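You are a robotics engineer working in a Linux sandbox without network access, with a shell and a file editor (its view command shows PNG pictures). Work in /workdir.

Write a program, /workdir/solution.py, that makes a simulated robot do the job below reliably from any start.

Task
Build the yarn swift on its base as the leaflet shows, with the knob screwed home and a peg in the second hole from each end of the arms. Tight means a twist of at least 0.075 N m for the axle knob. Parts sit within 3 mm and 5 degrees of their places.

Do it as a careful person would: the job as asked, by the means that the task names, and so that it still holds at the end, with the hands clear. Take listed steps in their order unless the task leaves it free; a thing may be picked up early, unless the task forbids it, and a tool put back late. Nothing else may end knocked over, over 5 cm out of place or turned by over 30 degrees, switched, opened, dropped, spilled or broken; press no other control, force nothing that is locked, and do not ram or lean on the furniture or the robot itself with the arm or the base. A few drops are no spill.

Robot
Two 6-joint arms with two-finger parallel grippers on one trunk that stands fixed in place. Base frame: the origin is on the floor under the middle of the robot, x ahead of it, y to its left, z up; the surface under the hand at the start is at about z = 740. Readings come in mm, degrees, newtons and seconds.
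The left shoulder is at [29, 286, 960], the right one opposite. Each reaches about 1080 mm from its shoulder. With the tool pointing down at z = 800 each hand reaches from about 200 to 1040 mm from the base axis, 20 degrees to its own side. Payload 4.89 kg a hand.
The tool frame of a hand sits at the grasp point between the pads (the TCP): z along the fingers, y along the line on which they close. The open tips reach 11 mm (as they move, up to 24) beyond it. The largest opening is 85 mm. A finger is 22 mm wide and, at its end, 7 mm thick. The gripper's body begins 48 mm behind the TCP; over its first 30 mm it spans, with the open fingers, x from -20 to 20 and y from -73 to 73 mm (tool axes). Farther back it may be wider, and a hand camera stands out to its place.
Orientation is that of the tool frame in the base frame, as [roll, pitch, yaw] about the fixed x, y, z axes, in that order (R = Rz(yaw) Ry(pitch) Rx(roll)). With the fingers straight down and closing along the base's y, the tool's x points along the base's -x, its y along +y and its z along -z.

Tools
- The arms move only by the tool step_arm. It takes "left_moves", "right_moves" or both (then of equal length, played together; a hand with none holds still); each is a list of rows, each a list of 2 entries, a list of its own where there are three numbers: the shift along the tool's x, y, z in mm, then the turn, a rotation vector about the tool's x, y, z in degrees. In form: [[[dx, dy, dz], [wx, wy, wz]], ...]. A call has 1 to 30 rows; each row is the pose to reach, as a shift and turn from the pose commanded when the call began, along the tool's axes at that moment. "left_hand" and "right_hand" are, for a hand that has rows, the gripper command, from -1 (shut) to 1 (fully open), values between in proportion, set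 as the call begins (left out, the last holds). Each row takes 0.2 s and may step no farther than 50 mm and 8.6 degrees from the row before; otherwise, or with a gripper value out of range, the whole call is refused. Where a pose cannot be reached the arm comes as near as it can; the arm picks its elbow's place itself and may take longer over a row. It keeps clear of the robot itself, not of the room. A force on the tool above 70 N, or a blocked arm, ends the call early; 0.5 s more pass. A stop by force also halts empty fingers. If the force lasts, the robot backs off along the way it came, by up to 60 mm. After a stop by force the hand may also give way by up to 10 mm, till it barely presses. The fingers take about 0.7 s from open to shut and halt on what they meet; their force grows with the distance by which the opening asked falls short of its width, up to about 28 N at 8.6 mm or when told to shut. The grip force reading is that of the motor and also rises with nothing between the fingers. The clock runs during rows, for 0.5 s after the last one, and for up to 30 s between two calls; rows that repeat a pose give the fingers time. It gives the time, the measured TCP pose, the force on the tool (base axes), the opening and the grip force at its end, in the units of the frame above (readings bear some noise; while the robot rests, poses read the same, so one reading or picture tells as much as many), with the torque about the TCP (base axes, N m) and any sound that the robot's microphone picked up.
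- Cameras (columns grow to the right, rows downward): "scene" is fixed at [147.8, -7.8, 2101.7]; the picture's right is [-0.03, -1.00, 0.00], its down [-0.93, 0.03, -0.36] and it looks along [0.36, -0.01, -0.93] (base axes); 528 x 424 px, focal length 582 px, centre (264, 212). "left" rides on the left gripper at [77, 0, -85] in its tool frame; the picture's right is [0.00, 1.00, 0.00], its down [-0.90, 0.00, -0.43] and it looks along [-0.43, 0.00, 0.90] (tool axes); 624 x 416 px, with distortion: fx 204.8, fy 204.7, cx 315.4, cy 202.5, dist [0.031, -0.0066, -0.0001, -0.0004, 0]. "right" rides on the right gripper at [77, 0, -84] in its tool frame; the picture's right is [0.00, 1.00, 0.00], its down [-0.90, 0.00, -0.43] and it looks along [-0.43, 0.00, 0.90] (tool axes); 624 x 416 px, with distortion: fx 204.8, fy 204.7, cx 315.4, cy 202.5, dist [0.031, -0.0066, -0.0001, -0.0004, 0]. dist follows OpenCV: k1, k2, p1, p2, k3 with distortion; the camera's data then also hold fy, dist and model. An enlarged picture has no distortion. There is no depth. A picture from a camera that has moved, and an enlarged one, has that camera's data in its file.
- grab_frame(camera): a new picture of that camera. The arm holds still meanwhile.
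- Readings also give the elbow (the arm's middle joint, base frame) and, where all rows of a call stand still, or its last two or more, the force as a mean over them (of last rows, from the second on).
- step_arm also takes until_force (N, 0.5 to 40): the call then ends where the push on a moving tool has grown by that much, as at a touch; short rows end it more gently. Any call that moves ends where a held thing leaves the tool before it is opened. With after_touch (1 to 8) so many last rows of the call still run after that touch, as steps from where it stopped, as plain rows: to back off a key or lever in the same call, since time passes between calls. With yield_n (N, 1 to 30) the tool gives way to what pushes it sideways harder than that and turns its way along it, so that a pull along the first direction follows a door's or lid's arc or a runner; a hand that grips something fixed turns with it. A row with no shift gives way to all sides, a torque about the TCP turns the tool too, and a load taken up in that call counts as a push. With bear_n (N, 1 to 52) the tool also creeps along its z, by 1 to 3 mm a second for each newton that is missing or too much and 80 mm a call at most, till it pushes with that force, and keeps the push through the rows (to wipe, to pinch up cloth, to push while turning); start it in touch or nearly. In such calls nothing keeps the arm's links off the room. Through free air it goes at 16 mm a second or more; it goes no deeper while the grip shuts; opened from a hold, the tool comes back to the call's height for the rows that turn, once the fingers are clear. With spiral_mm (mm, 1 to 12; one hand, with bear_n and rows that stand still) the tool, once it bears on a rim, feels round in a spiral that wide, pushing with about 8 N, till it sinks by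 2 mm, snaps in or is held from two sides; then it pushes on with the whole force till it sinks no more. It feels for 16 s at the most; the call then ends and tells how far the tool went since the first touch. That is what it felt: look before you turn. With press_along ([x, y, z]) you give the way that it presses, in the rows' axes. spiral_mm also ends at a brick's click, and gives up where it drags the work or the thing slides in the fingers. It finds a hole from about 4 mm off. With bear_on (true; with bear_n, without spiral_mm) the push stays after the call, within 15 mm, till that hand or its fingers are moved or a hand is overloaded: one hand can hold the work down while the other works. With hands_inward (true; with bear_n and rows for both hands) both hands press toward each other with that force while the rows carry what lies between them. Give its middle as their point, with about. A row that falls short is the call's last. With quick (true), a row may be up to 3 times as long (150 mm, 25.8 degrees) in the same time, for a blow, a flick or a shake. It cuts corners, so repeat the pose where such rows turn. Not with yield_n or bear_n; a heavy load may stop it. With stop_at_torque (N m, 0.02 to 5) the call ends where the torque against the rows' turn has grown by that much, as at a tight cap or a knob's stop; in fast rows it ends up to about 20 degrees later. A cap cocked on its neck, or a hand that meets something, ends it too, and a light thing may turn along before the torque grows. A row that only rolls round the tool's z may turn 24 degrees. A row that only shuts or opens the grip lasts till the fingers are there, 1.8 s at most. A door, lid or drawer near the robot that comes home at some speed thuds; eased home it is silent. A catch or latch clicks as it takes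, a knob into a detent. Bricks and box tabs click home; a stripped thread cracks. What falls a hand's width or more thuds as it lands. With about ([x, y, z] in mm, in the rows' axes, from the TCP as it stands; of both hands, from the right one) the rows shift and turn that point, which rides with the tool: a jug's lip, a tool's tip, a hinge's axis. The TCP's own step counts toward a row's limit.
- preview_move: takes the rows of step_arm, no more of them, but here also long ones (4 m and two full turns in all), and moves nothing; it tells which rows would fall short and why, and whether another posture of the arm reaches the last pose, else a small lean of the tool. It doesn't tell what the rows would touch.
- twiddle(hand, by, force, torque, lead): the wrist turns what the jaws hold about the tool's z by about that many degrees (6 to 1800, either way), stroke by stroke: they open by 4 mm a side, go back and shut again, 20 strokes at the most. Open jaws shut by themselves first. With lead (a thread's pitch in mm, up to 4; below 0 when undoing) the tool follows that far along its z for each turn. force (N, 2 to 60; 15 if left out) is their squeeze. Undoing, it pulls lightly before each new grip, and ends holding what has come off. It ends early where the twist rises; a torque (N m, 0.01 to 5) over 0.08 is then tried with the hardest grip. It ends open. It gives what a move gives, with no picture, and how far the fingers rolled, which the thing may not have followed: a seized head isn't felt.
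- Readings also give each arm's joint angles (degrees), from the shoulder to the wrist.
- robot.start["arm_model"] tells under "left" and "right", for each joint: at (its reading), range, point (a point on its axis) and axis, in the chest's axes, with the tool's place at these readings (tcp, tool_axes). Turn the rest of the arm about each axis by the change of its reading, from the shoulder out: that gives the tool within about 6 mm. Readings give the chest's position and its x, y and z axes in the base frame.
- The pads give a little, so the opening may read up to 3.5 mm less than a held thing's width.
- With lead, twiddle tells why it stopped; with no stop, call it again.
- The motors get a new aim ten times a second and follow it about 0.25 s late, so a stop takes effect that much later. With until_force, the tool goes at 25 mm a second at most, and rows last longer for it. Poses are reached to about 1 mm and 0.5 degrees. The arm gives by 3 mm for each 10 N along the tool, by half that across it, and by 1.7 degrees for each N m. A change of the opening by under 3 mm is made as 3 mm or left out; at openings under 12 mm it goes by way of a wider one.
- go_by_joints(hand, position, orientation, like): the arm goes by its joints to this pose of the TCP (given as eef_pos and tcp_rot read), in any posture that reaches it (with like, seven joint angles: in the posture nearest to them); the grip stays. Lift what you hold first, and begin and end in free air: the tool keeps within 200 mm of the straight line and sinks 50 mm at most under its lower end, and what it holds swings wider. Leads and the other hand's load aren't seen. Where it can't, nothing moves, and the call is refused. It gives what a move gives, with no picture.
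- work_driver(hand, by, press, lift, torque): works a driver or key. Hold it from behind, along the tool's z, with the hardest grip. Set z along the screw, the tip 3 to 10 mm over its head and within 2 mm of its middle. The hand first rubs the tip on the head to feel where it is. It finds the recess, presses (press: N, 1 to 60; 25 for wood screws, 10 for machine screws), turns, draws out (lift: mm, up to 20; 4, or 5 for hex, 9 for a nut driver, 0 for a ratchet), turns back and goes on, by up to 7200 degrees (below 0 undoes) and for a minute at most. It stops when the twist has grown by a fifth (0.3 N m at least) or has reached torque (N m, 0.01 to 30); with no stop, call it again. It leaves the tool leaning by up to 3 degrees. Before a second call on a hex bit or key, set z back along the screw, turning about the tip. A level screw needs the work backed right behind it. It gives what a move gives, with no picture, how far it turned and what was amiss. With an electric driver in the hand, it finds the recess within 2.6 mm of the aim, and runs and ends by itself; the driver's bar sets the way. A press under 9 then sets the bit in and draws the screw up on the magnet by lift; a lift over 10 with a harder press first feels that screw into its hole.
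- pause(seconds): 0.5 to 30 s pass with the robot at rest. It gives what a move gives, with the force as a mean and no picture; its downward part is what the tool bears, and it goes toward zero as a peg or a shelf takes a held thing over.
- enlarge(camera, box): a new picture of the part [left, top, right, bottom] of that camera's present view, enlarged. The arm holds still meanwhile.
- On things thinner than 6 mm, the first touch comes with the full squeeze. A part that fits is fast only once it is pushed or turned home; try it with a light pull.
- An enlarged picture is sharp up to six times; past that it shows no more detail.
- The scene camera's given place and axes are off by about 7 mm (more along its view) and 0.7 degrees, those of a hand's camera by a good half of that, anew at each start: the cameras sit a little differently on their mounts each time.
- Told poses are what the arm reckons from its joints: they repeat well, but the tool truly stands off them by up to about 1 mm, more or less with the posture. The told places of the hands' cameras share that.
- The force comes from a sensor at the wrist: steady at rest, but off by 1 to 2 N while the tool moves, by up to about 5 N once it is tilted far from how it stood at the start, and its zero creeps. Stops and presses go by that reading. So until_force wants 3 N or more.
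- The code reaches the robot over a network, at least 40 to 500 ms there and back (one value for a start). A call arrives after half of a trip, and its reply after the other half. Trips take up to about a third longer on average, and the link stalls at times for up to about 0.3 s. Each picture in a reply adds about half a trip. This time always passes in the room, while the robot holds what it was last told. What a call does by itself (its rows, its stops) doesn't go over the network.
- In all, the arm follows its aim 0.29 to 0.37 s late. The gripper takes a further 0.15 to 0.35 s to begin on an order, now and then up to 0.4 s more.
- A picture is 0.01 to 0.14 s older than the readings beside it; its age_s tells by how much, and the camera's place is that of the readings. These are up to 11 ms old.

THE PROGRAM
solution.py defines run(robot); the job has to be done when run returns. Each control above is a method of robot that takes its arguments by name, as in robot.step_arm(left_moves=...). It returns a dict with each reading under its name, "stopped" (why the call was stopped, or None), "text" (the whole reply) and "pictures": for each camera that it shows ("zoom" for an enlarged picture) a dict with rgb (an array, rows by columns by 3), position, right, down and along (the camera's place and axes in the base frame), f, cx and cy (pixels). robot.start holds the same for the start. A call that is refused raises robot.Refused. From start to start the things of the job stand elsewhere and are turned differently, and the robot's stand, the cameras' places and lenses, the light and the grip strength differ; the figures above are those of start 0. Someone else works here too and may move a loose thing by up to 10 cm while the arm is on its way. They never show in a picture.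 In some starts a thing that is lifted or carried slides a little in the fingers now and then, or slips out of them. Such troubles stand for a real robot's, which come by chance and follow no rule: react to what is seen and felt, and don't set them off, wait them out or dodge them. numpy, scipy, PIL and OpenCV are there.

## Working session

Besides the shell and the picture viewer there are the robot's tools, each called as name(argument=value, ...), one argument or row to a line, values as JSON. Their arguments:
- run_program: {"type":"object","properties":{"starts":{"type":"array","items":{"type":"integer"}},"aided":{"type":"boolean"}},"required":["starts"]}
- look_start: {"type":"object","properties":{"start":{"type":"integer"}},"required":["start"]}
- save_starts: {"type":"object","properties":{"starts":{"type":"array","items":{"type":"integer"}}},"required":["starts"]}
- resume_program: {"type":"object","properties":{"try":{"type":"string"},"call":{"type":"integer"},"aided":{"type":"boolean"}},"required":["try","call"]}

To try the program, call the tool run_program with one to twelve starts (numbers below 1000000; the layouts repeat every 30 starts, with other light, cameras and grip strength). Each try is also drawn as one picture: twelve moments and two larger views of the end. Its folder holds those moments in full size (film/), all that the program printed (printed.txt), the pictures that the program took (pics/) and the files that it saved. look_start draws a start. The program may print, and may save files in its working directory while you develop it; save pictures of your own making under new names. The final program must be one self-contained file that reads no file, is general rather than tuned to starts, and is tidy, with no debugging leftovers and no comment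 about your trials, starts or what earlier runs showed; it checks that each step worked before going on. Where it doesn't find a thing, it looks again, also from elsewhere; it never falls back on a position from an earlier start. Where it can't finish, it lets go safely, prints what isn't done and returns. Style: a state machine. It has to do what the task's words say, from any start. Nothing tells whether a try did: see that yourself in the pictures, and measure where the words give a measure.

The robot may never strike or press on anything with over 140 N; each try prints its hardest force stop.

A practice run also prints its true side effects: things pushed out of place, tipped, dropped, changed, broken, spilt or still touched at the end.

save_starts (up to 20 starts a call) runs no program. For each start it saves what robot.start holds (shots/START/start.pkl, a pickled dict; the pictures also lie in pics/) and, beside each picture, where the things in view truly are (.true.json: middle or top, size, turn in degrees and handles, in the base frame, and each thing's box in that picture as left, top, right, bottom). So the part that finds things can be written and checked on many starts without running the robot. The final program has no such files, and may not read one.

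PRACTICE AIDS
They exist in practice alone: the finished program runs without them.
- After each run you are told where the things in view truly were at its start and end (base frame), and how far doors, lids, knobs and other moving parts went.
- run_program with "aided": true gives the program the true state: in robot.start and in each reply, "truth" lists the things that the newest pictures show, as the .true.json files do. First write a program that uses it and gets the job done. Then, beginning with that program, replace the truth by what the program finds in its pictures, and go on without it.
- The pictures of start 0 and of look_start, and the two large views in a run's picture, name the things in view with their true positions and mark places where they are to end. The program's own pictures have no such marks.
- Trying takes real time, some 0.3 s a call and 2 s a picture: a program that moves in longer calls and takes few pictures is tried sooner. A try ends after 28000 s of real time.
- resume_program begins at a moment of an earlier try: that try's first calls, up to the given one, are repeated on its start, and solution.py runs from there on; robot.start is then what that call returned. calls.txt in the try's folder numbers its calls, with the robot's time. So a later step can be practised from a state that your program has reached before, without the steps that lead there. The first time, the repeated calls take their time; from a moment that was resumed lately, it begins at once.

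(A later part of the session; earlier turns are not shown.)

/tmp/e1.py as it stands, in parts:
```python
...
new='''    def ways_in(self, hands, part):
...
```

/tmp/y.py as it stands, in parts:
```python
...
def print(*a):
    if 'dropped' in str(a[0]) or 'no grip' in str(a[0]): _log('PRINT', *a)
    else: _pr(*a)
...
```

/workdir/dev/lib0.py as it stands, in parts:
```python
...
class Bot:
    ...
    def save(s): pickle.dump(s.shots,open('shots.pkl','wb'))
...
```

run_program(
  starts=[330,333,335,338,341,344,346,349,352,354,357,359],
)

```text
start 330: the program ran to its end; ended at 1182 s after 452 calls; force stops 0; side effects: none; picture: runs/038_start330/film.png
truly, at the start (base frame, mm): cross foot middle [612.0, 218.0, 760.0], turned 5.0 degrees; swift hub middle [502.0, -304.0, 765.0], turned -44.0 degrees; swift arm middle [647.0, 288.0, 758.0], turned 5.0 degrees; swift arm middle [642.0, 350.0, 758.0], turned 5.0 degrees; skein peg middle [732.0, -301.0, 807.0], turned -88.0 degrees; yarn rest middle [604.0, -316.0, 755.0], turned 96.0 degrees; skein peg middle [734.0, -347.0, 807.0], turned -88.0 degrees; yarn rest middle [594.0, -415.0, 755.0], turned -88.0 degrees; skein peg middle [736.0, -393.0, 807.0], turned -88.0 degrees; yarn rest middle [658.0, -333.0, 755.0], turned -88.0 degrees; skein peg middle [738.0, -439.0, 807.0], turned -88.0 degrees; yarn rest middle [662.0, -413.0, 755.0], turned -88.0 degrees; axle knob middle [522.0, -423.0, 758.0], turned -88.0 degrees; fittings board middle [620.0, -374.0, 754.0], turned -88.0 degrees; swift base middle [652.0, -50.0, 786.0], turned -90.0 degrees; arm board middle [647.0, 283.0, 746.0], turned -85.0 degrees
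truly, at the end (base frame, mm): cross foot middle [651.0, -50.0, 752.0], turned 0.0 degrees; swift hub middle [652.0, -50.0, 781.0], turned -27.0 degrees; swift arm middle [652.0, -50.0, 809.0], turned -47.0 degrees; swift arm middle [651.0, -50.0, 809.0], turned 44.0 degrees; skein peg middle [557.0, -139.0, 858.0], turned -78.0 degrees; yarn rest middle [741.0, -144.0, 826.0], turned 58.0 degrees; skein peg middle [562.0, 44.0, 858.0], turned -35.0 degrees; yarn rest middle [745.0, 40.0, 826.0], turned -133.0 degrees; skein peg middle [745.0, 40.0, 858.0], turned -36.0 degrees; yarn rest middle [558.0, -139.0, 826.0], turned -33.0 degrees; skein peg middle [741.0, -144.0, 858.0], turned -58.0 degrees; yarn rest middle [562.0, 44.0, 826.0], turned 177.0 degrees; axle knob middle [651.0, -50.0, 830.0], turned -49.0 degrees; fittings board middle [620.0, -374.0, 754.0], turned -88.0 degrees
yarn rest 3: the right hand was stopped: stopped in row 9 (right hand): the held thing left the tool; the commanded pose is now the measured one
The yarn swift is built.

start 333: the program ran to its end; ended at 985 s after 444 calls; force stops 0; side effects: none; picture: runs/038_start333/film.png
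truly, at the start (base frame, mm): cross foot middle [643.0, 202.0, 761.0], turned -18.0 degrees; swift hub middle [481.0, -328.0, 765.0], turned -83.0 degrees; swift arm middle [659.0, 319.0, 758.0], turned 1.0 degrees; swift arm middle [658.0, 382.0, 758.0], turned 1.0 degrees; skein peg middle [723.0, -293.0, 807.0], turned -93.0 degrees; yarn rest middle [567.0, -340.0, 755.0], turned -108.0 degrees; skein peg middle [720.0, -339.0, 807.0], turned -93.0 degrees; yarn rest middle [576.0, -417.0, 755.0], turned 85.0 degrees; skein peg middle [718.0, -385.0, 807.0], turned -93.0 degrees; yarn rest middle [659.0, -278.0, 755.0], turned 132.0 degrees; skein peg middle [715.0, -430.0, 807.0], turned -93.0 degrees; yarn rest middle [645.0, -358.0, 755.0], turned -99.0 degrees; axle knob middle [475.0, -465.0, 752.0], turned -19.0 degrees; fittings board middle [604.0, -355.0, 754.0], turned -93.0 degrees; arm board middle [659.0, 314.0, 746.0], turned -89.0 degrees; swift base middle [652.0, -50.0, 786.0], turned -90.0 degrees
truly, at the end (base frame, mm): cross foot middle [651.0, -50.0, 752.0], turned 0.0 degrees; swift hub middle [651.0, -50.0, 781.0], turned -52.0 degrees; swift arm middle [651.0, -50.0, 809.0], turned -45.0 degrees; swift arm middle [651.0, -50.0, 809.0], turned 45.0 degrees; skein peg middle [559.0, -141.0, 858.0], turned -79.0 degrees; yarn rest middle [744.0, 42.0, 826.0], turned -178.0 degrees; skein peg middle [559.0, 42.0, 858.0], turned -56.0 degrees; yarn rest middle [744.0, -141.0, 826.0], turned 63.0 degrees; skein peg middle [744.0, -141.0, 858.0], turned -55.0 degrees; yarn rest middle [559.0, -141.0, 826.0], turned -84.0 degrees; skein peg middle [743.0, 42.0, 858.0], turned -56.0 degrees; yarn rest middle [559.0, 41.0, 826.0], turned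 -128.0 degrees; axle knob middle [651.0, -50.0, 830.0], turned 1.0 degrees; fittings board middle [604.0, -355.0, 754.0], turned -93.0 degrees; arm board middle [659.0, 314.0, 746.0], turned -89.0 degrees
The yarn swift is built.

start 335: the program ran to its end; ended at 1184 s after 451 calls; force stops 0; side effects: none; picture: runs/038_start335/film.png
truly, at the start (base frame, mm): cross foot middle [661.0, 308.0, 760.0], turned -4.0 degrees; swift hub middle [556.0, -326.0, 765.0], turned -15.0 degrees; swift arm middle [705.0, 372.0, 758.0], turned -4.0 degrees; swift arm middle [710.0, 435.0, 758.0], turned -4.0 degrees; skein peg middle [773.0, -237.0, 807.0], turned -81.0 degrees; yarn rest middle [637.0, -289.0, 755.0], turned -81.0 degrees; skein peg middle [781.0, -283.0, 807.0], turned -81.0 degrees; yarn rest middle [661.0, -403.0, 755.0], turned 160.0 degrees; skein peg middle [788.0, -328.0, 807.0], turned -81.0 degrees; yarn rest middle [704.0, -278.0, 755.0], turned -81.0 degrees; skein peg middle [795.0, -373.0, 807.0], turned -81.0 degrees; yarn rest middle [733.0, -373.0, 755.0], turned -131.0 degrees; axle knob middle [579.0, -384.0, 758.0], turned -81.0 degrees; fittings board middle [671.0, -324.0, 754.0], turned -81.0 degrees; arm board middle [705.0, 367.0, 746.0], turned -94.0 degrees; swift base middle [702.0, 0.0, 786.0], turned -90.0 degrees
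truly, at the end (base frame, mm): cross foot middle [702.0, 0.0, 752.0], turned 0.0 degrees; swift hub middle [702.0, 0.0, 781.0], turned 27.0 degrees; swift arm middle [702.0, 0.0, 809.0], turned -44.0 degrees; swift arm middle [702.0, 0.0, 809.0], turned 46.0 degrees; skein peg middle [611.0, -93.0, 858.0], turned -55.0 degrees; yarn rest middle [792.0, 93.0, 826.0], turned -156.0 degrees; skein peg middle [792.0, 93.0, 858.0], turned -56.0 degrees; yarn rest middle [794.0, -91.0, 826.0], turned 153.0 degrees; skein peg middle [794.0, -91.0, 858.0], turned -78.0 degrees; yarn rest middle [609.0, 90.0, 826.0], turned -160.0 degrees; skein peg middle [609.0, 91.0, 858.0], turned -54.0 degrees; yarn rest middle [611.0, -93.0, 826.0], turned -80.0 degrees; axle knob middle [702.0, 0.0, 830.0], turned -47.0 degrees
The yarn swift is built.

start 338: the program ran to its end; ended at 1043 s after 438 calls; force stops 0; side effects: none; picture: runs/038_start338/film.png
truly, at the start (base frame, mm): cross foot middle [613.0, 277.0, 760.0], turned 6.0 degrees; swift hub middle [532.0, -220.0, 765.0], turned -90.0 degrees; swift arm middle [645.0, 348.0, 758.0], turned 6.0 degrees; swift arm middle [638.0, 411.0, 758.0], turned 6.0 degrees; skein peg middle [747.0, -201.0, 807.0], turned -90.0 degrees; yarn rest middle [604.0, -230.0, 755.0], turned -90.0 degrees; skein peg middle [747.0, -247.0, 807.0], turned -90.0 degrees; yarn rest middle [587.0, -306.0, 755.0], turned -90.0 degrees; skein peg middle [747.0, -293.0, 807.0], turned -90.0 degrees; yarn rest middle [672.0, -230.0, 755.0], turned -90.0 degrees; skein peg middle [747.0, -339.0, 807.0], turned -90.0 degrees; yarn rest middle [526.0, -297.0, 755.0], turned 9.0 degrees; axle knob middle [564.0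, -360.0, 758.0], turned -103.0 degrees; fittings board middle [632.0, -270.0, 754.0], turned -90.0 degrees; swift base middle [652.0, 50.0, 786.0], turned -90.0 degrees; arm board middle [646.0, 343.0, 746.0], turned -84.0 degrees
truly, at the end (base frame, mm): cross foot middle [649.0, 50.0, 752.0], turned -1.0 degrees; swift hub middle [649.0, 50.0, 781.0], turned -65.0 degrees; swift arm middle [649.0, 50.0, 809.0], turned -46.0 degrees; swift arm middle [648.0, 50.0, 809.0], turned 43.0 degrees; skein peg middle [554.0, -39.0, 858.0], turned -57.0 degrees; yarn rest middle [559.0, 143.0, 826.0], turned -145.0 degrees; skein peg middle [559.0, 143.0, 858.0], turned -57.0 degrees; yarn rest middle [738.0, -44.0, 826.0], turned -134.0 degrees; skein peg middle [738.0, -45.0, 858.0], turned -80.0 degrees; yarn rest middle [554.0, -39.0, 826.0], turned -48.0 degrees; skein peg middle [743.0, 139.0, 858.0], turned -60.0 degrees; yarn rest middle [743.0, 139.0, 826.0], turned -63.0 degrees; axle knob middle [649.0, 50.0, 830.0], turned -85.0 degrees; arm board middle [646.0, 343.0, 746.0], turned -84.0 degrees
The yarn swift is built.

start 341: the program ran to its end; ended at 989 s after 429 calls; force stops 0; side effects: none; picture: runs/038_start341/film.png
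truly, at the start (base frame, mm): cross foot middle [698.0, 323.0, 762.0], turned -155.0 degrees; swift hub middle [632.0, -170.0, 765.0], turned -90.0 degrees; swift arm middle [756.0, 440.0, 758.0], turned 5.0 degrees; swift arm middle [751.0, 502.0, 758.0], turned 5.0 degrees; skein peg middle [847.0, -151.0, 807.0], turned -90.0 degrees; yarn rest middle [704.0, -180.0, 755.0], turned -90.0 degrees; skein peg middle [847.0, -197.0, 807.0], turned -90.0 degrees; yarn rest middle [704.0, -260.0, 755.0], turned -90.0 degrees; skein peg middle [847.0, -243.0, 807.0], turned -90.0 degrees; yarn rest middle [772.0, -180.0, 755.0], turned -90.0 degrees; skein peg middle [847.0, -289.0, 807.0], turned -90.0 degrees; yarn rest middle [772.0, -260.0, 755.0], turned -90.0 degrees; axle knob middle [607.0, -297.0, 758.0], turned -86.0 degrees; fittings board middle [732.0, -220.0, 754.0], turned -90.0 degrees; swift base middle [752.0, 100.0, 786.0], turned -90.0 degrees; arm board middle [756.0, 435.0, 746.0], turned -85.0 degrees
truly, at the end (base frame, mm): cross foot middle [748.0, 100.0, 752.0], turned 178.0 degrees; swift hub middle [748.0, 100.0, 781.0], turned -80.0 degrees; swift arm middle [748.0, 100.0, 809.0], turned -48.0 degrees; swift arm middle [748.0, 100.0, 809.0], turned 42.0 degrees; skein peg middle [651.0, 14.0, 858.0], turned -82.0 degrees; yarn rest middle [834.0, 4.0, 826.0], turned -146.0 degrees; skein peg middle [661.0, 197.0, 858.0], turned -37.0 degrees; yarn rest middle [845.0, 186.0, 826.0], turned -9.0 degrees; skein peg middle [834.0, 3.0, 858.0], turned -84.0 degrees; yarn rest middle [651.0, 14.0, 826.0], turned -59.0 degrees; skein peg middle [845.0, 186.0, 858.0], turned -59.0 degrees; yarn rest middle [661.0, 197.0, 826.0], turned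 -93.0 degrees; axle knob middle [748.0, 100.0, 830.0], turned -55.0 degrees
The yarn swift is built.

start 344: the program ran to its end; ended at 991 s after 428 calls; force stops 0; side effects: none; picture: runs/038_start344/film.png
truly, at the start (base frame, mm): cross foot middle [798.0, 173.0, 762.0], turned 168.0 degrees; swift hub middle [676.0, -389.0, 765.0], turned -39.0 degrees; swift arm middle [794.0, 269.0, 758.0], turned 1.0 degrees; swift arm middle [793.0, 332.0, 758.0], turned 1.0 degrees; skein peg middle [892.0, -331.0, 807.0], turned -83.0 degrees; yarn rest middle [753.0, -376.0, 755.0], turned -83.0 degrees; skein peg middle [897.0, -377.0, 807.0], turned -83.0 degrees; yarn rest middle [762.0, -456.0, 755.0], turned -83.0 degrees; skein peg middle [902.0, -422.0, 807.0], turned -83.0 degrees; yarn rest middle [827.0, -328.0, 755.0], turned 99.0 degrees; skein peg middle [907.0, -468.0, 807.0], turned -83.0 degrees; yarn rest middle [829.0, -448.0, 755.0], turned -83.0 degrees; axle knob middle [684.0, -454.0, 758.0], turned 13.0 degrees; fittings board middle [785.0, -413.0, 754.0], turned -83.0 degrees; swift base middle [802.0, -100.0, 786.0], turned -90.0 degrees; arm board middle [794.0, 264.0, 746.0], turned -89.0 degrees
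truly, at the end (base frame, mm): cross foot middle [804.0, -100.0, 752.0], turned -180.0 degrees; swift hub middle [804.0, -100.0, 781.0], turned 4.0 degrees; swift arm middle [804.0, -100.0, 809.0], turned -44.0 degrees; swift arm middle [804.0, -100.0, 809.0], turned -134.0 degrees; skein peg middle [894.0, -7.0, 858.0], turned -78.0 degrees; yarn rest middle [894.0, -7.0, 826.0], turned 1.0 degrees; skein peg middle [897.0, -191.0, 858.0], turned -102.0 degrees; yarn rest middle [897.0, -191.0, 826.0], turned -129.0 degrees; skein peg middle [711.0, -10.0, 858.0], turned -56.0 degrees; yarn rest middle [712.0, -9.0, 826.0], turned 158.0 degrees; skein peg middle [713.0, -193.0, 858.0], turned -55.0 degrees; yarn rest middle [713.0, -193.0, 826.0], turned -34.0 degrees; axle knob middle [804.0, -100.0, 830.0], turned 49.0 degrees
The yarn swift is built.

start 346: the program ran to its end; ended at 1145 s after 504 calls; force stops 0; side effects: none; picture: runs/038_start346/film.png
truly, at the start (base frame, mm): cross foot middle [772.0, 226.0, 762.0], turned -161.0 degrees; swift hub middle [621.0, -264.0, 765.0], turned -90.0 degrees; swift arm middle [747.0, 321.0, 758.0], turned 3.0 degrees; swift arm middle [744.0, 384.0, 758.0], turned 3.0 degrees; skein peg middle [836.0, -247.0, 807.0], turned -90.0 degrees; yarn rest middle [688.0, -254.0, 755.0], turned 88.0 degrees; skein peg middle [836.0, -293.0, 807.0], turned -90.0 degrees; yarn rest middle [693.0, -355.0, 755.0], turned -90.0 degrees; skein peg middle [836.0, -339.0, 807.0], turned -90.0 degrees; yarn rest middle [759.0, -247.0, 755.0], turned 10.0 degrees; skein peg middle [835.0, -385.0, 807.0], turned -90.0 degrees; yarn rest middle [764.0, -377.0, 755.0], turned -15.0 degrees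; axle knob middle [621.0, -359.0, 758.0], turned -90.0 degrees; swift base middle [752.0, 0.0, 786.0], turned -90.0 degrees; arm board middle [748.0, 316.0, 746.0], turned -87.0 degrees
truly, at the end (base frame, mm): cross foot middle [751.0, 0.0, 752.0], turned -180.0 degrees; swift hub middle [751.0, 0.0, 781.0], turned -75.0 degrees; swift arm middle [751.0, 0.0, 809.0], turned -45.0 degrees; swift arm middle [751.0, 0.0, 809.0], turned 45.0 degrees; skein peg middle [660.0, 93.0, 858.0], turned -56.0 degrees; yarn rest middle [843.0, -93.0, 826.0], turned 8.0 degrees; skein peg middle [843.0, -93.0, 858.0], turned -54.0 degrees; yarn rest middle [844.0, 91.0, 826.0], turned -170.0 degrees; skein peg middle [844.0, 91.0, 858.0], turned -56.0 degrees; yarn rest middle [659.0, -91.0, 826.0], turned 17.0 degrees; skein peg middle [659.0, -91.0, 858.0], turned -82.0 degrees; yarn rest middle [660.0, 93.0, 826.0], turned -17.0 degrees; axle knob middle [751.0, -1.0, 830.0], turned -47.0 degrees
knob: the right hand was stopped: stopped in row 5 (right hand): the held thing left the tool; the commanded pose is now the measured one
peg 1: the right hand was stopped: stopped in row 14 (right hand): the held thing left the tool; the commanded pose is now the measured one
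The yarn swift is built.

start 349: the program ran to its end; ended at 1194 s after 531 calls; force stops 0; side effects: none; picture: runs/038_start349/film.png
truly, at the start (base frame, mm): cross foot middle [559.0, 224.0, 760.0], turned 5.0 degrees; swift hub middle [471.0, -356.0, 765.0], turned -80.0 degrees; swift arm middle [592.0, 295.0, 758.0], turned 5.0 degrees; swift arm middle [587.0, 357.0, 758.0], turned 5.0 degrees; skein peg middle [680.0, -300.0, 807.0], turned -80.0 degrees; yarn rest middle [544.0, -354.0, 755.0], turned -80.0 degrees; skein peg middle [687.0, -346.0, 807.0], turned -80.0 degrees; yarn rest middle [557.0, -432.0, 755.0], turned -80.0 degrees; skein peg middle [695.0, -391.0, 807.0], turned -80.0 degrees; yarn rest middle [611.0, -342.0, 755.0], turned -80.0 degrees; skein peg middle [703.0, -436.0, 807.0], turned -80.0 degrees; yarn rest middle [624.0, -421.0, 755.0], turned -80.0 degrees; axle knob middle [470.0, -484.0, 758.0], turned 149.0 degrees; swift base middle [602.0, -50.0, 786.0], turned -90.0 degrees; arm board middle [593.0, 290.0, 746.0], turned -85.0 degrees; fittings board middle [578.0, -388.0, 754.0], turned -80.0 degrees
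truly, at the end (base frame, mm): cross foot middle [602.0, -51.0, 752.0], turned 0.0 degrees; swift hub middle [602.0, -51.0, 781.0], turned -53.0 degrees; swift arm middle [602.0, -51.0, 809.0], turned -45.0 degrees; swift arm middle [603.0, -51.0, 809.0], turned 45.0 degrees; skein peg middle [695.0, 40.0, 858.0], turned -79.0 degrees; yarn rest middle [695.0, 40.0, 826.0], turned -131.0 degrees; skein peg middle [694.0, -143.0, 858.0], turned -79.0 degrees; yarn rest middle [510.0, -143.0, 826.0], turned -31.0 degrees; skein peg middle [510.0, 40.0, 858.0], turned -33.0 degrees; yarn rest middle [694.0, -143.0, 826.0], turned -116.0 degrees; skein peg middle [511.0, -143.0, 858.0], turned 125.0 degrees; yarn rest middle [510.0, 40.0, 826.0], turned -117.0 degrees; axle knob middle [602.0, -51.0, 830.0], turned -169.0 degrees; fittings board middle [578.0, -388.0, 754.0], turned -80.0 degrees; arm board middle [593.0, 290.0, 746.0], turned -85.0 degrees
upper arm: the left hand was stopped: stopped in row 7 (left hand): the held thing left the tool; the commanded pose is now the measured one
peg 4: the right hand was stopped: stopped in row 9 (right hand): the held thing left the tool; the commanded pose is now the measured one
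The yarn swift is built.

start 352: the program ran to its end; ended at 985 s after 445 calls; force stops 0; side effects: none; picture: runs/038_start352/film.png
truly, at the start (base frame, mm): cross foot middle [582.0, 250.0, 760.0], turned 2.0 degrees; swift hub middle [453.0, -327.0, 765.0], turned 63.0 degrees; swift arm middle [619.0, 319.0, 758.0], turned 2.0 degrees; swift arm middle [617.0, 382.0, 758.0], turned 2.0 degrees; skein peg middle [688.0, -279.0, 807.0], turned -88.0 degrees; yarn rest middle [546.0, -312.0, 755.0], turned -88.0 degrees; skein peg middle [689.0, -325.0, 807.0], turned -88.0 degrees; yarn rest middle [506.0, -405.0, 755.0], turned 95.0 degrees; skein peg middle [691.0, -371.0, 807.0], turned -88.0 degrees; yarn rest middle [613.0, -319.0, 755.0], turned -114.0 degrees; skein peg middle [692.0, -416.0, 807.0], turned -88.0 degrees; yarn rest middle [617.0, -413.0, 755.0], turned -31.0 degrees; axle knob middle [455.0, -432.0, 758.0], turned 1.0 degrees; fittings board middle [575.0, -351.0, 754.0], turned -88.0 degrees; swift base middle [602.0, -50.0, 786.0], turned -90.0 degrees; arm board middle [620.0, 314.0, 746.0], turned -88.0 degrees
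truly, at the end (base frame, mm): cross foot middle [602.0, -49.0, 752.0], turned 0.0 degrees; swift hub middle [602.0, -50.0, 781.0], turned 88.0 degrees; swift arm middle [603.0, -50.0, 809.0], turned -45.0 degrees; swift arm middle [603.0, -50.0, 809.0], turned 45.0 degrees; skein peg middle [511.0, -141.0, 858.0], turned -72.0 degrees; yarn rest middle [696.0, -141.0, 826.0], turned -139.0 degrees; skein peg middle [510.0, 41.0, 858.0], turned -34.0 degrees; yarn rest middle [695.0, 42.0, 826.0], turned 50.0 degrees; skein peg middle [696.0, -141.0, 858.0], turned -82.0 degrees; yarn rest middle [510.0, 41.0, 826.0], turned -139.0 degrees; skein peg middle [695.0, 42.0, 858.0], turned -55.0 degrees; yarn rest middle [510.0, -141.0, 826.0], turned 28.0 degrees; axle knob middle [602.0, -50.0, 830.0], turned 53.0 degrees; fittings board middle [575.0, -351.0, 754.0], turned -88.0 degrees; arm board middle [620.0, 314.0, 746.0], turned -88.0 degrees
The yarn swift is built.

start 354: the program ran to its end; ended at 939 s after 424 calls; force stops 0; side effects: none; picture: runs/038_start354/film.png
truly, at the start (base frame, mm): cross foot middle [573.0, 311.0, 760.0], turned 2.0 degrees; swift hub middle [490.0, -192.0, 765.0], turned -45.0 degrees; swift arm middle [611.0, 379.0, 758.0], turned 2.0 degrees; swift arm middle [609.0, 442.0, 758.0], turned 2.0 degrees; skein peg middle [706.0, -201.0, 807.0], turned -91.0 degrees; yarn rest middle [604.0, -200.0, 755.0], turned 119.0 degrees; skein peg middle [705.0, -247.0, 807.0], turned -91.0 degrees; yarn rest middle [542.0, -283.0, 755.0], turned -108.0 degrees; skein peg middle [704.0, -293.0, 807.0], turned -91.0 degrees; yarn rest middle [469.0, -299.0, 755.0], turned -32.0 degrees; skein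 peg middle [703.0, -339.0, 807.0], turned -91.0 degrees; yarn rest middle [629.0, -308.0, 755.0], turned -91.0 degrees; axle knob middle [444.0, -381.0, 752.0], turned -49.0 degrees; fittings board middle [590.0, -267.0, 754.0], turned -91.0 degrees; arm board middle [611.0, 374.0, 746.0], turned -88.0 degrees; swift base middle [602.0, 50.0, 786.0], turned -90.0 degrees
truly, at the end (base frame, mm): cross foot middle [602.0, 50.0, 752.0], turned 0.0 degrees; swift hub middle [602.0, 50.0, 781.0], turned -18.0 degrees; swift arm middle [603.0, 49.0, 809.0], turned -45.0 degrees; swift arm middle [603.0, 50.0, 809.0], turned 45.0 degrees; skein peg middle [510.0, -42.0, 858.0], turned -82.0 degrees; yarn rest middle [511.0, -42.0, 826.0], turned -157.0 degrees; skein peg middle [511.0, 142.0, 858.0], turned -33.0 degrees; yarn rest middle [694.0, -43.0, 826.0], turned -143.0 degrees; skein peg middle [694.0, -43.0, 858.0], turned -79.0 degrees; yarn rest middle [695.0, 140.0, 826.0], turned -111.0 degrees; skein peg middle [695.0, 141.0, 858.0], turned -56.0 degrees; yarn rest middle [511.0, 141.0, 826.0], turned -129.0 degrees; axle knob middle [602.0, 49.0, 830.0], turned 90.0 degrees; arm board middle [611.0, 374.0, 746.0], turned -88.0 degrees; fittings board middle [590.0, -267.0, 754.0], turned -91.0 degrees
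The yarn swift is built.

start 357: the program ran to its end; ended at 1160 s after 478 calls; force stops 0; side effects: none; picture: runs/038_start357/film.png
truly, at the start (base frame, mm): cross foot middle [771.0, 311.0, 762.0], turned 17.0 degrees; swift hub middle [621.0, -170.0, 765.0], turned -84.0 degrees; swift arm middle [754.0, 414.0, 758.0], turned 4.0 degrees; swift arm middle [749.0, 477.0, 758.0], turned 4.0 degrees; skein peg middle [833.0, -129.0, 807.0], turned -84.0 degrees; yarn rest middle [694.0, -173.0, 755.0], turned -84.0 degrees; skein peg middle [838.0, -175.0, 807.0], turned -84.0 degrees; yarn rest middle [686.0, -292.0, 755.0], turned -154.0 degrees; skein peg middle [843.0, -221.0, 807.0], turned -84.0 degrees; yarn rest middle [751.0, -137.0, 755.0], turned 23.0 degrees; skein peg middle [847.0, -266.0, 807.0], turned -84.0 degrees; yarn rest middle [729.0, -225.0, 755.0], turned 96.0 degrees; axle knob middle [592.0, -281.0, 758.0], turned -33.0 degrees; arm board middle [754.0, 410.0, 746.0], turned -86.0 degrees; fittings board middle [726.0, -210.0, 754.0], turned -84.0 degrees; swift base middle [752.0, 100.0, 786.0], turned -90.0 degrees
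truly, at the end (base frame, mm): cross foot middle [752.0, 100.0, 752.0], turned 0.0 degrees; swift hub middle [752.0, 100.0, 781.0], turned -24.0 degrees; swift arm middle [752.0, 100.0, 809.0], turned -46.0 degrees; swift arm middle [752.0, 101.0, 809.0], turned 44.0 degrees; skein peg middle [845.0, 192.0, 858.0], turned -80.0 degrees; yarn rest middle [661.0, 192.0, 826.0], turned -139.0 degrees; skein peg middle [659.0, 10.0, 858.0], turned -79.0 degrees; yarn rest middle [845.0, 192.0, 826.0], turned -30.0 degrees; skein peg middle [661.0, 193.0, 858.0], turned -56.0 degrees; yarn rest middle [659.0, 10.0, 826.0], turned 8.0 degrees; skein peg middle [843.0, 8.0, 858.0], turned -79.0 degrees; yarn rest middle [843.0, 7.0, 826.0], turned 40.0 degrees; axle knob middle [752.0, 101.0, 830.0], turned -13.0 degrees
knob: the right hand was stopped: stopped in row 5 (right hand): the held thing left the tool; the commanded pose is now the measured one
The yarn swift is built.

start 359: the program ran to its end; ended at 1160 s after 514 calls; force stops 0; side effects: none; picture: runs/038_start359/film.png
truly, at the start (base frame, mm): cross foot middle [669.0, 193.0, 762.0], turned 20.0 degrees; swift hub middle [582.0, -320.0, 765.0], turned -90.0 degrees; swift arm middle [704.0, 296.0, 758.0], turned 3.0 degrees; swift arm middle [700.0, 359.0, 758.0], turned 3.0 degrees; skein peg middle [797.0, -301.0, 807.0], turned -90.0 degrees; yarn rest middle [654.0, -330.0, 755.0], turned -90.0 degrees; skein peg middle [797.0, -347.0, 807.0], turned -90.0 degrees; yarn rest middle [614.0, -400.0, 755.0], turned 101.0 degrees; skein peg middle [797.0, -393.0, 807.0], turned -90.0 degrees; yarn rest middle [722.0, -330.0, 755.0], turned -90.0 degrees; skein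 peg middle [797.0, -439.0, 807.0], turned -90.0 degrees; yarn rest middle [722.0, -410.0, 755.0], turned -90.0 degrees; axle knob middle [554.0, -452.0, 758.0], turned -42.0 degrees; fittings board middle [682.0, -370.0, 754.0], turned -90.0 degrees; arm board middle [704.0, 291.0, 746.0], turned -87.0 degrees; swift base middle [702.0, -50.0, 786.0], turned -90.0 degrees
truly, at the end (base frame, mm): cross foot middle [702.0, -50.0, 752.0], turned 0.0 degrees; swift hub middle [702.0, -50.0, 781.0], turned -54.0 degrees; swift arm middle [702.0, -50.0, 809.0], turned -45.0 degrees; swift arm middle [703.0, -50.0, 809.0], turned 45.0 degrees; skein peg middle [611.0, -141.0, 858.0], turned -79.0 degrees; yarn rest middle [794.0, -142.0, 826.0], turned -145.0 degrees; skein peg middle [611.0, 43.0, 858.0], turned -57.0 degrees; yarn rest middle [795.0, 41.0, 826.0], turned 25.0 degrees; skein peg middle [795.0, 42.0, 858.0], turned -79.0 degrees; yarn rest middle [611.0, -141.0, 826.0], turned -38.0 degrees; skein peg middle [794.0, -142.0, 858.0], turned -79.0 degrees; yarn rest middle [611.0, 42.0, 826.0], turned -128.0 degrees; axle knob middle [703.0, -50.0, 830.0], turned 25.0 degrees; fittings board middle [682.0, -370.0, 754.0], turned -90.0 degrees
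cross foot: the left hand was stopped: stopped in row 6 (left hand): the held thing left the tool; the commanded pose is now the measured one
lower arm: the left hand was stopped: stopped in row 5 (left hand): the held thing left the tool; the commanded pose is now the measured one
knob: the right hand was stopped: stopped in row 7 (right hand): the held thing left the tool; the commanded pose is now the measured one
The yarn swift is built.
```

```bash
cd /workdir && ls runs/038_start330/film | tail -5 && python - <<'E'
from PIL import Image, ImageDraw
import glob,os
runs=sorted(glob.glob('runs/038_start*'))
im=Image.open(runs[0]+'/film.png');print(im.size)
for f in sorted(os.listdir(runs[0]+'/film')): print(f, Image.open(runs[0]+'/film/'+f).size)
E
for r in runs/038_start*; do echo "== $r"; cat $r/printed.txt | cut -c1-160; done; cmp solution.py /tmp/final_038.py && echo same
```

```text
07_396s.png
08_664s.png
09_825s.png
10_1073s.png
11_1182s.png
(1280, 1000)
00_0s.png (640, 400)
01_28s.png (640, 400)
02_75s.png (640, 400)
03_101s.png (640, 400)
04_183s.png (640, 400)
05_230s.png (640, 400)
06_318s.png (640, 400)
07_396s.png (640, 400)
08_664s.png (640, 400)
09_825s.png (640, 400)
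10_1073s.png (640, 400)
11_1182s.png (640, 400)
== runs/038_start330
yarn rest 3: the right hand was stopped: stopped in row 9 (right hand): the held thing left the tool; the commanded pose is now the measured one
The yarn swift is built.
== runs/038_start333
The yarn swift is built.
== runs/038_start335
The yarn swift is built.
== runs/038_start338
The yarn swift is built.
== runs/038_start341
The yarn swift is built.
== runs/038_start344
The yarn swift is built.
== runs/038_start346
knob: the right hand was stopped: stopped in row 5 (right hand): the held thing left the tool; the commanded pose is now the measured one
peg 1: the right hand was stopped: stopped in row 14 (right hand): the held thing left the tool; the commanded pose is now the measured one
The yarn swift is built.
== runs/038_start349
upper arm: the left hand was stopped: stopped in row 7 (left hand): the held thing left the tool; the commanded pose is now the measured one
peg 4: the right hand was stopped: stopped in row 9 (right hand): the held thing left the tool; the commanded pose is now the measured one
The yarn swift is built.
== runs/038_start352
The yarn swift is built.
== runs/038_start354
The yarn swift is built.
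== runs/038_start357
knob: the right hand was stopped: stopped in row 5 (right hand): the held thing left the tool; the commanded pose is now the measured one
The yarn swift is built.
== runs/038_start359
cross foot: the left hand was stopped: stopped in row 6 (left hand): the held thing left the tool; the commanded pose is now the measured one
lower arm: the left hand was stopped: stopped in row 5 (left hand): the held thing left the tool; the commanded pose is now the measured one
knob: the right hand was stopped: stopped in row 7 (right hand): the held thing left the tool; the commanded pose is now the measured one
The yarn swift is built.
same
```

View /workdir/runs/038_start359/film.png

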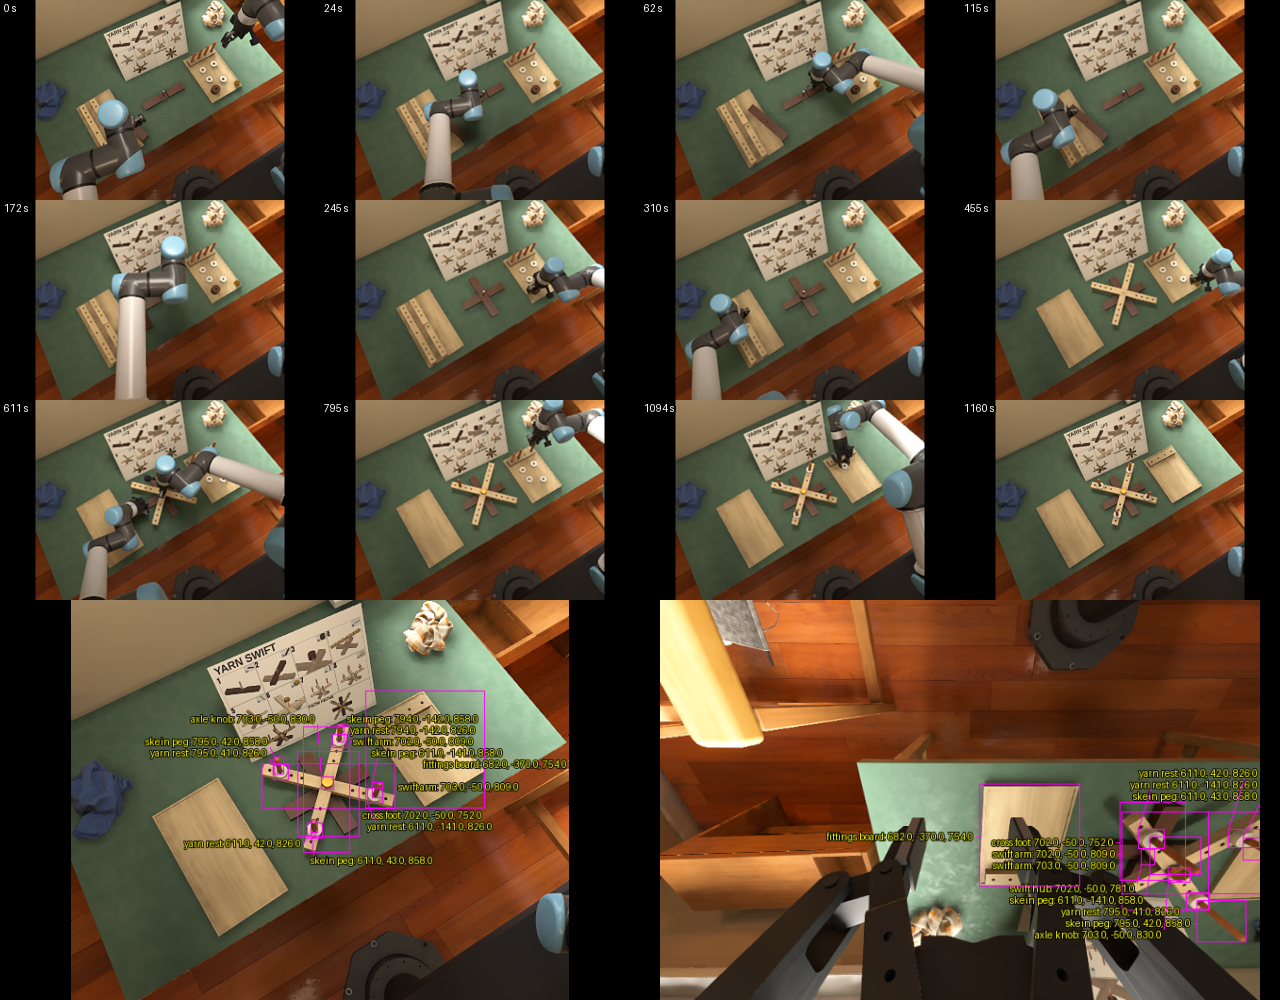

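```bash
cd /workdir && python - <<'E'
from PIL import Image, ImageDraw
import glob,os
runs=sorted(glob.glob('runs/038_start*'))
M=Image.new('RGB',(4*500,3*400))
for i,r in enumerate(runs):
    f=sorted(glob.glob(r+'/film/*.png'))[-1]
    im=Image.open(f).convert('RGB').crop((70,0,570,400))
    ImageDraw.Draw(im).text((5,5),r[-3:],fill=(255,255,0))
    M.paste(im,((i%4)*500,(i//4)*400))
M.save('/tmp/end038.png')
E
for r in runs/038_start*; do echo "== $r"; grep -n -i twiddle $r/calls.txt | cut -c1-260; done; grep -n -i -B3 -A28 "twiddle" solution.py | sed -n 1,90p
```

```text
== runs/038_start330
188:188 494.0 s twiddle
189:189 560.9 s twiddle
190:190 597.1 s twiddle
== runs/038_start333
206:206 463.3 s twiddle
207:207 529.0 s twiddle
208:208 565.4 s twiddle
== runs/038_start335
186:186 502.8 s twiddle
187:187 569.8 s twiddle
188:188 606.2 s twiddle
== runs/038_start338
186:186 447.5 s twiddle
187:187 514.9 s twiddle
188:188 552.3 s twiddle
== runs/038_start341
184:184 432.1 s twiddle
185:185 497.6 s twiddle
186:186 533.9 s twiddle
== runs/038_start344
186:186 442.1 s twiddle
187:187 507.4 s twiddle
188:188 543.1 s twiddle
== runs/038_start346
211:211 484.7 s twiddle
212:212 553.4 s twiddle
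213:213 591.1 s twiddle
== runs/038_start349
243:243 552.9 s twiddle
244:244 621.1 s twiddle
245:245 657.4 s twiddle
== runs/038_start352
182:182 405.1 s twiddle
183:183 469.4 s twiddle
184:184 504.6 s twiddle
== runs/038_start354
188:188 421.9 s twiddle
189:189 488.1 s twiddle
190:190 524.2 s twiddle
== runs/038_start357
230:230 543.8 s twiddle
231:231 610.3 s twiddle
232:232 646.6 s twiddle
== runs/038_start359
267:267 610.7 s twiddle
268:268 676.3 s twiddle
269:269 713.5 s twiddle
1805-        self.hold_down()
1806-        hand.load, self.part.pose = None, self.seat(KNOB)[0]
1807-        for by in [-360] * (self.rounds[KNOB, "check"] > 0) + [1080] * 5:
1808:            reply = hand.read(self.robot.twiddle(hand=hand.name, by=by, force=15, torque=KNOB_TWIST, lead=KNOB_PITCH * np.sign(by)))
1809-            hand.aim = hand.pose
1810-            if hand.opening < 3:
1811-                raise Trouble("the knob has left the fingers")
1812-            if by > 0 and "torque" in (reply["stopped"] or ""):
1813-                self.dismiss_helper()
1814-                return self.release
1815-        raise Trouble("the knob does not get tight")
1816-
1817-    def release(self):
1818-        self.part.pose = self.seat(self.step)[0]
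1819-        self.hand.let_go()
1820-        return self.check
1821-
1822-    def seated(self, step, part, views):
1823-        """Whether the views show the part in the place of the step."""
1824-        if not self.refit(part, views):
1825-            return False
1826-        seat = self.seat(step)[0]
1827-        off, lean = part.pose.p - seat.p, angle_between(part.pose.axis, seat.axis)
1828-        if part.kind in ("hub", "rest"):
1829-            lean = min(lean, 180 - lean)
1830-        skew = abs(wrap(part.pose.yaw - seat.yaw, 180)) if part.kind in BARS else 0
1831-        return norm(off[:2]) < 6 and abs(off[2]) < 3.5 and lean < 4 and skew < 10
1832-
1833-    def check(self):
1834-        """Looks whether the part sits where it belongs."""
1835-        step = self.step
1836-        if not self.seated(step, self.part, self.look_at(self.part)):
```

View /tmp/end038.png

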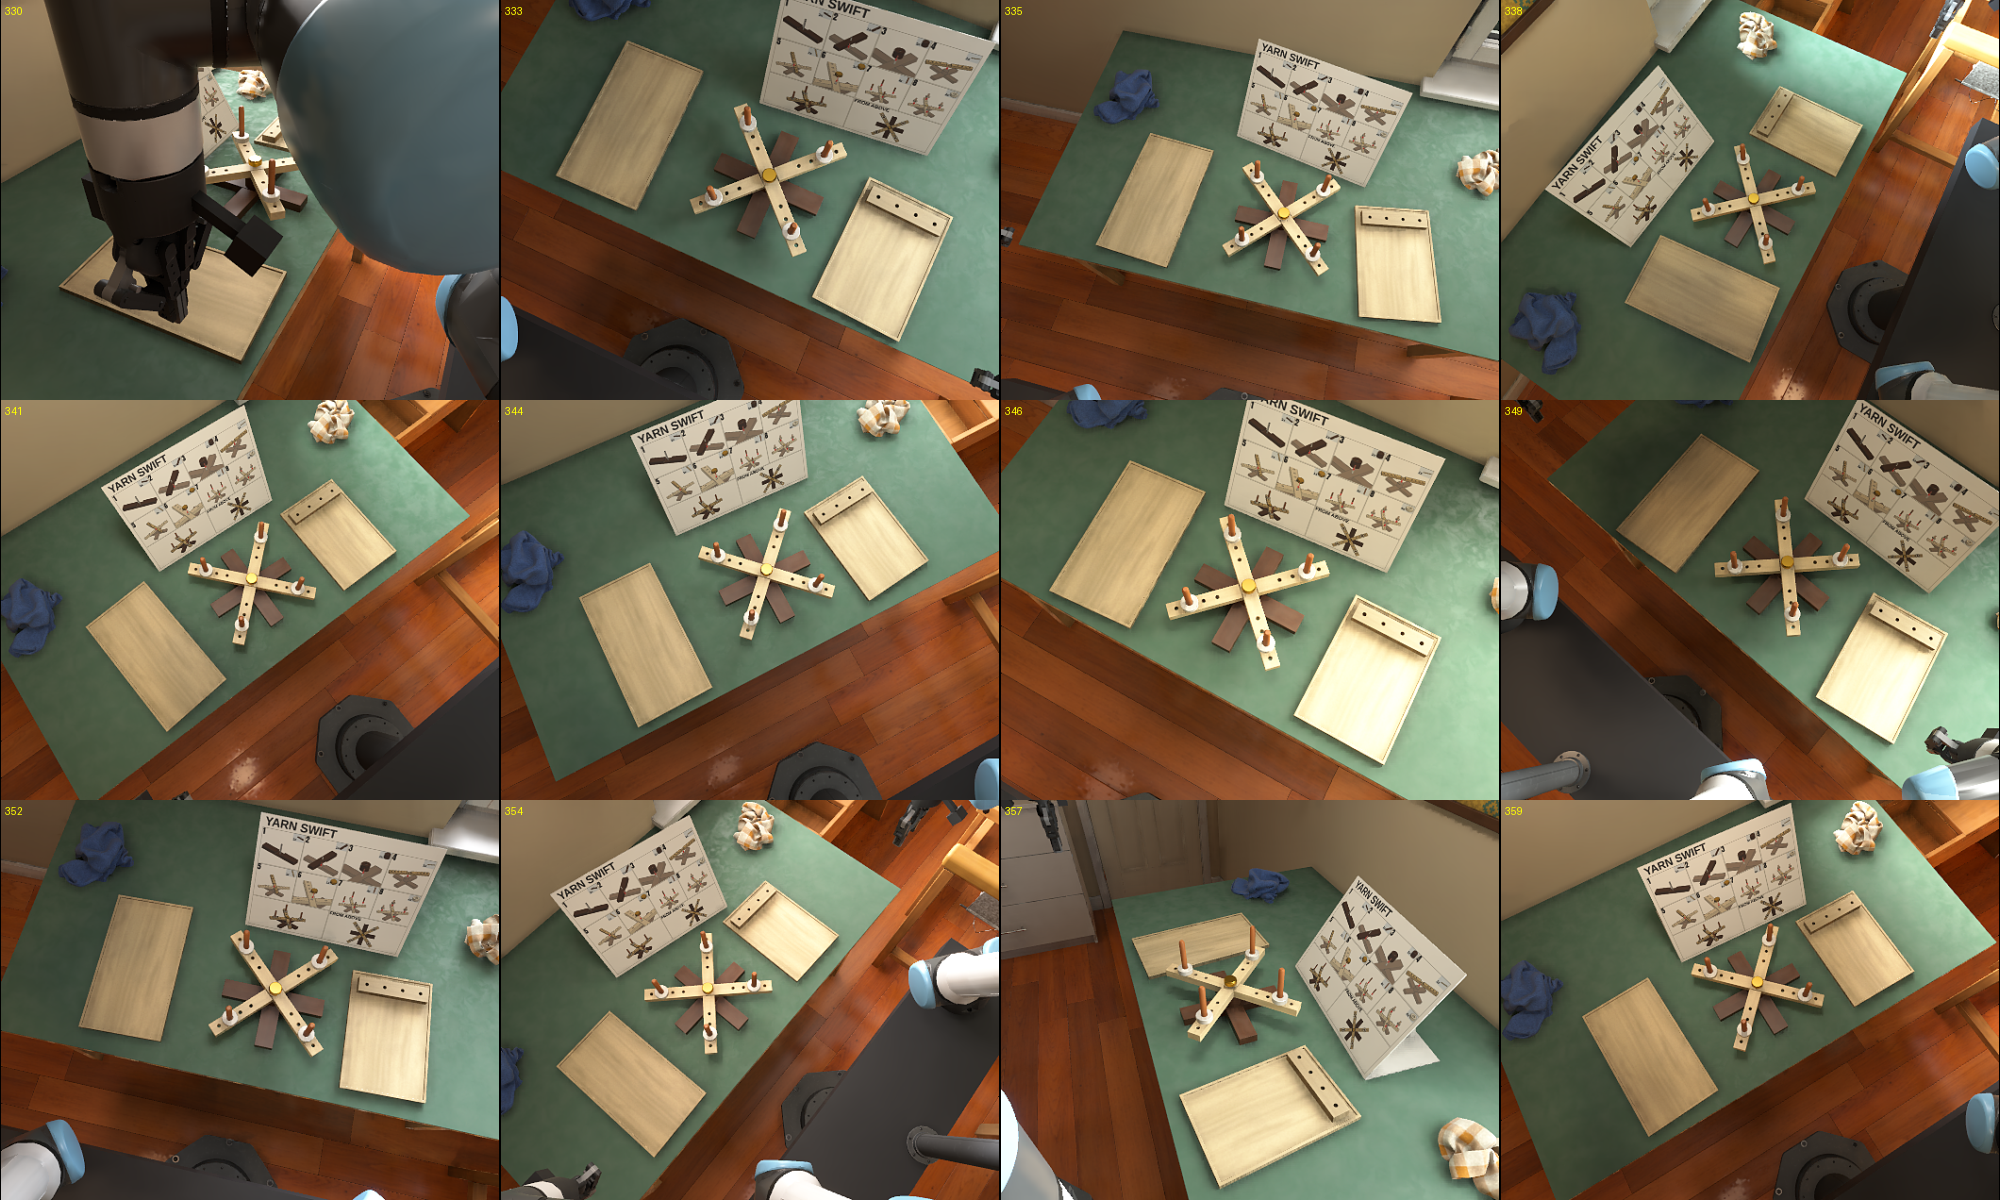

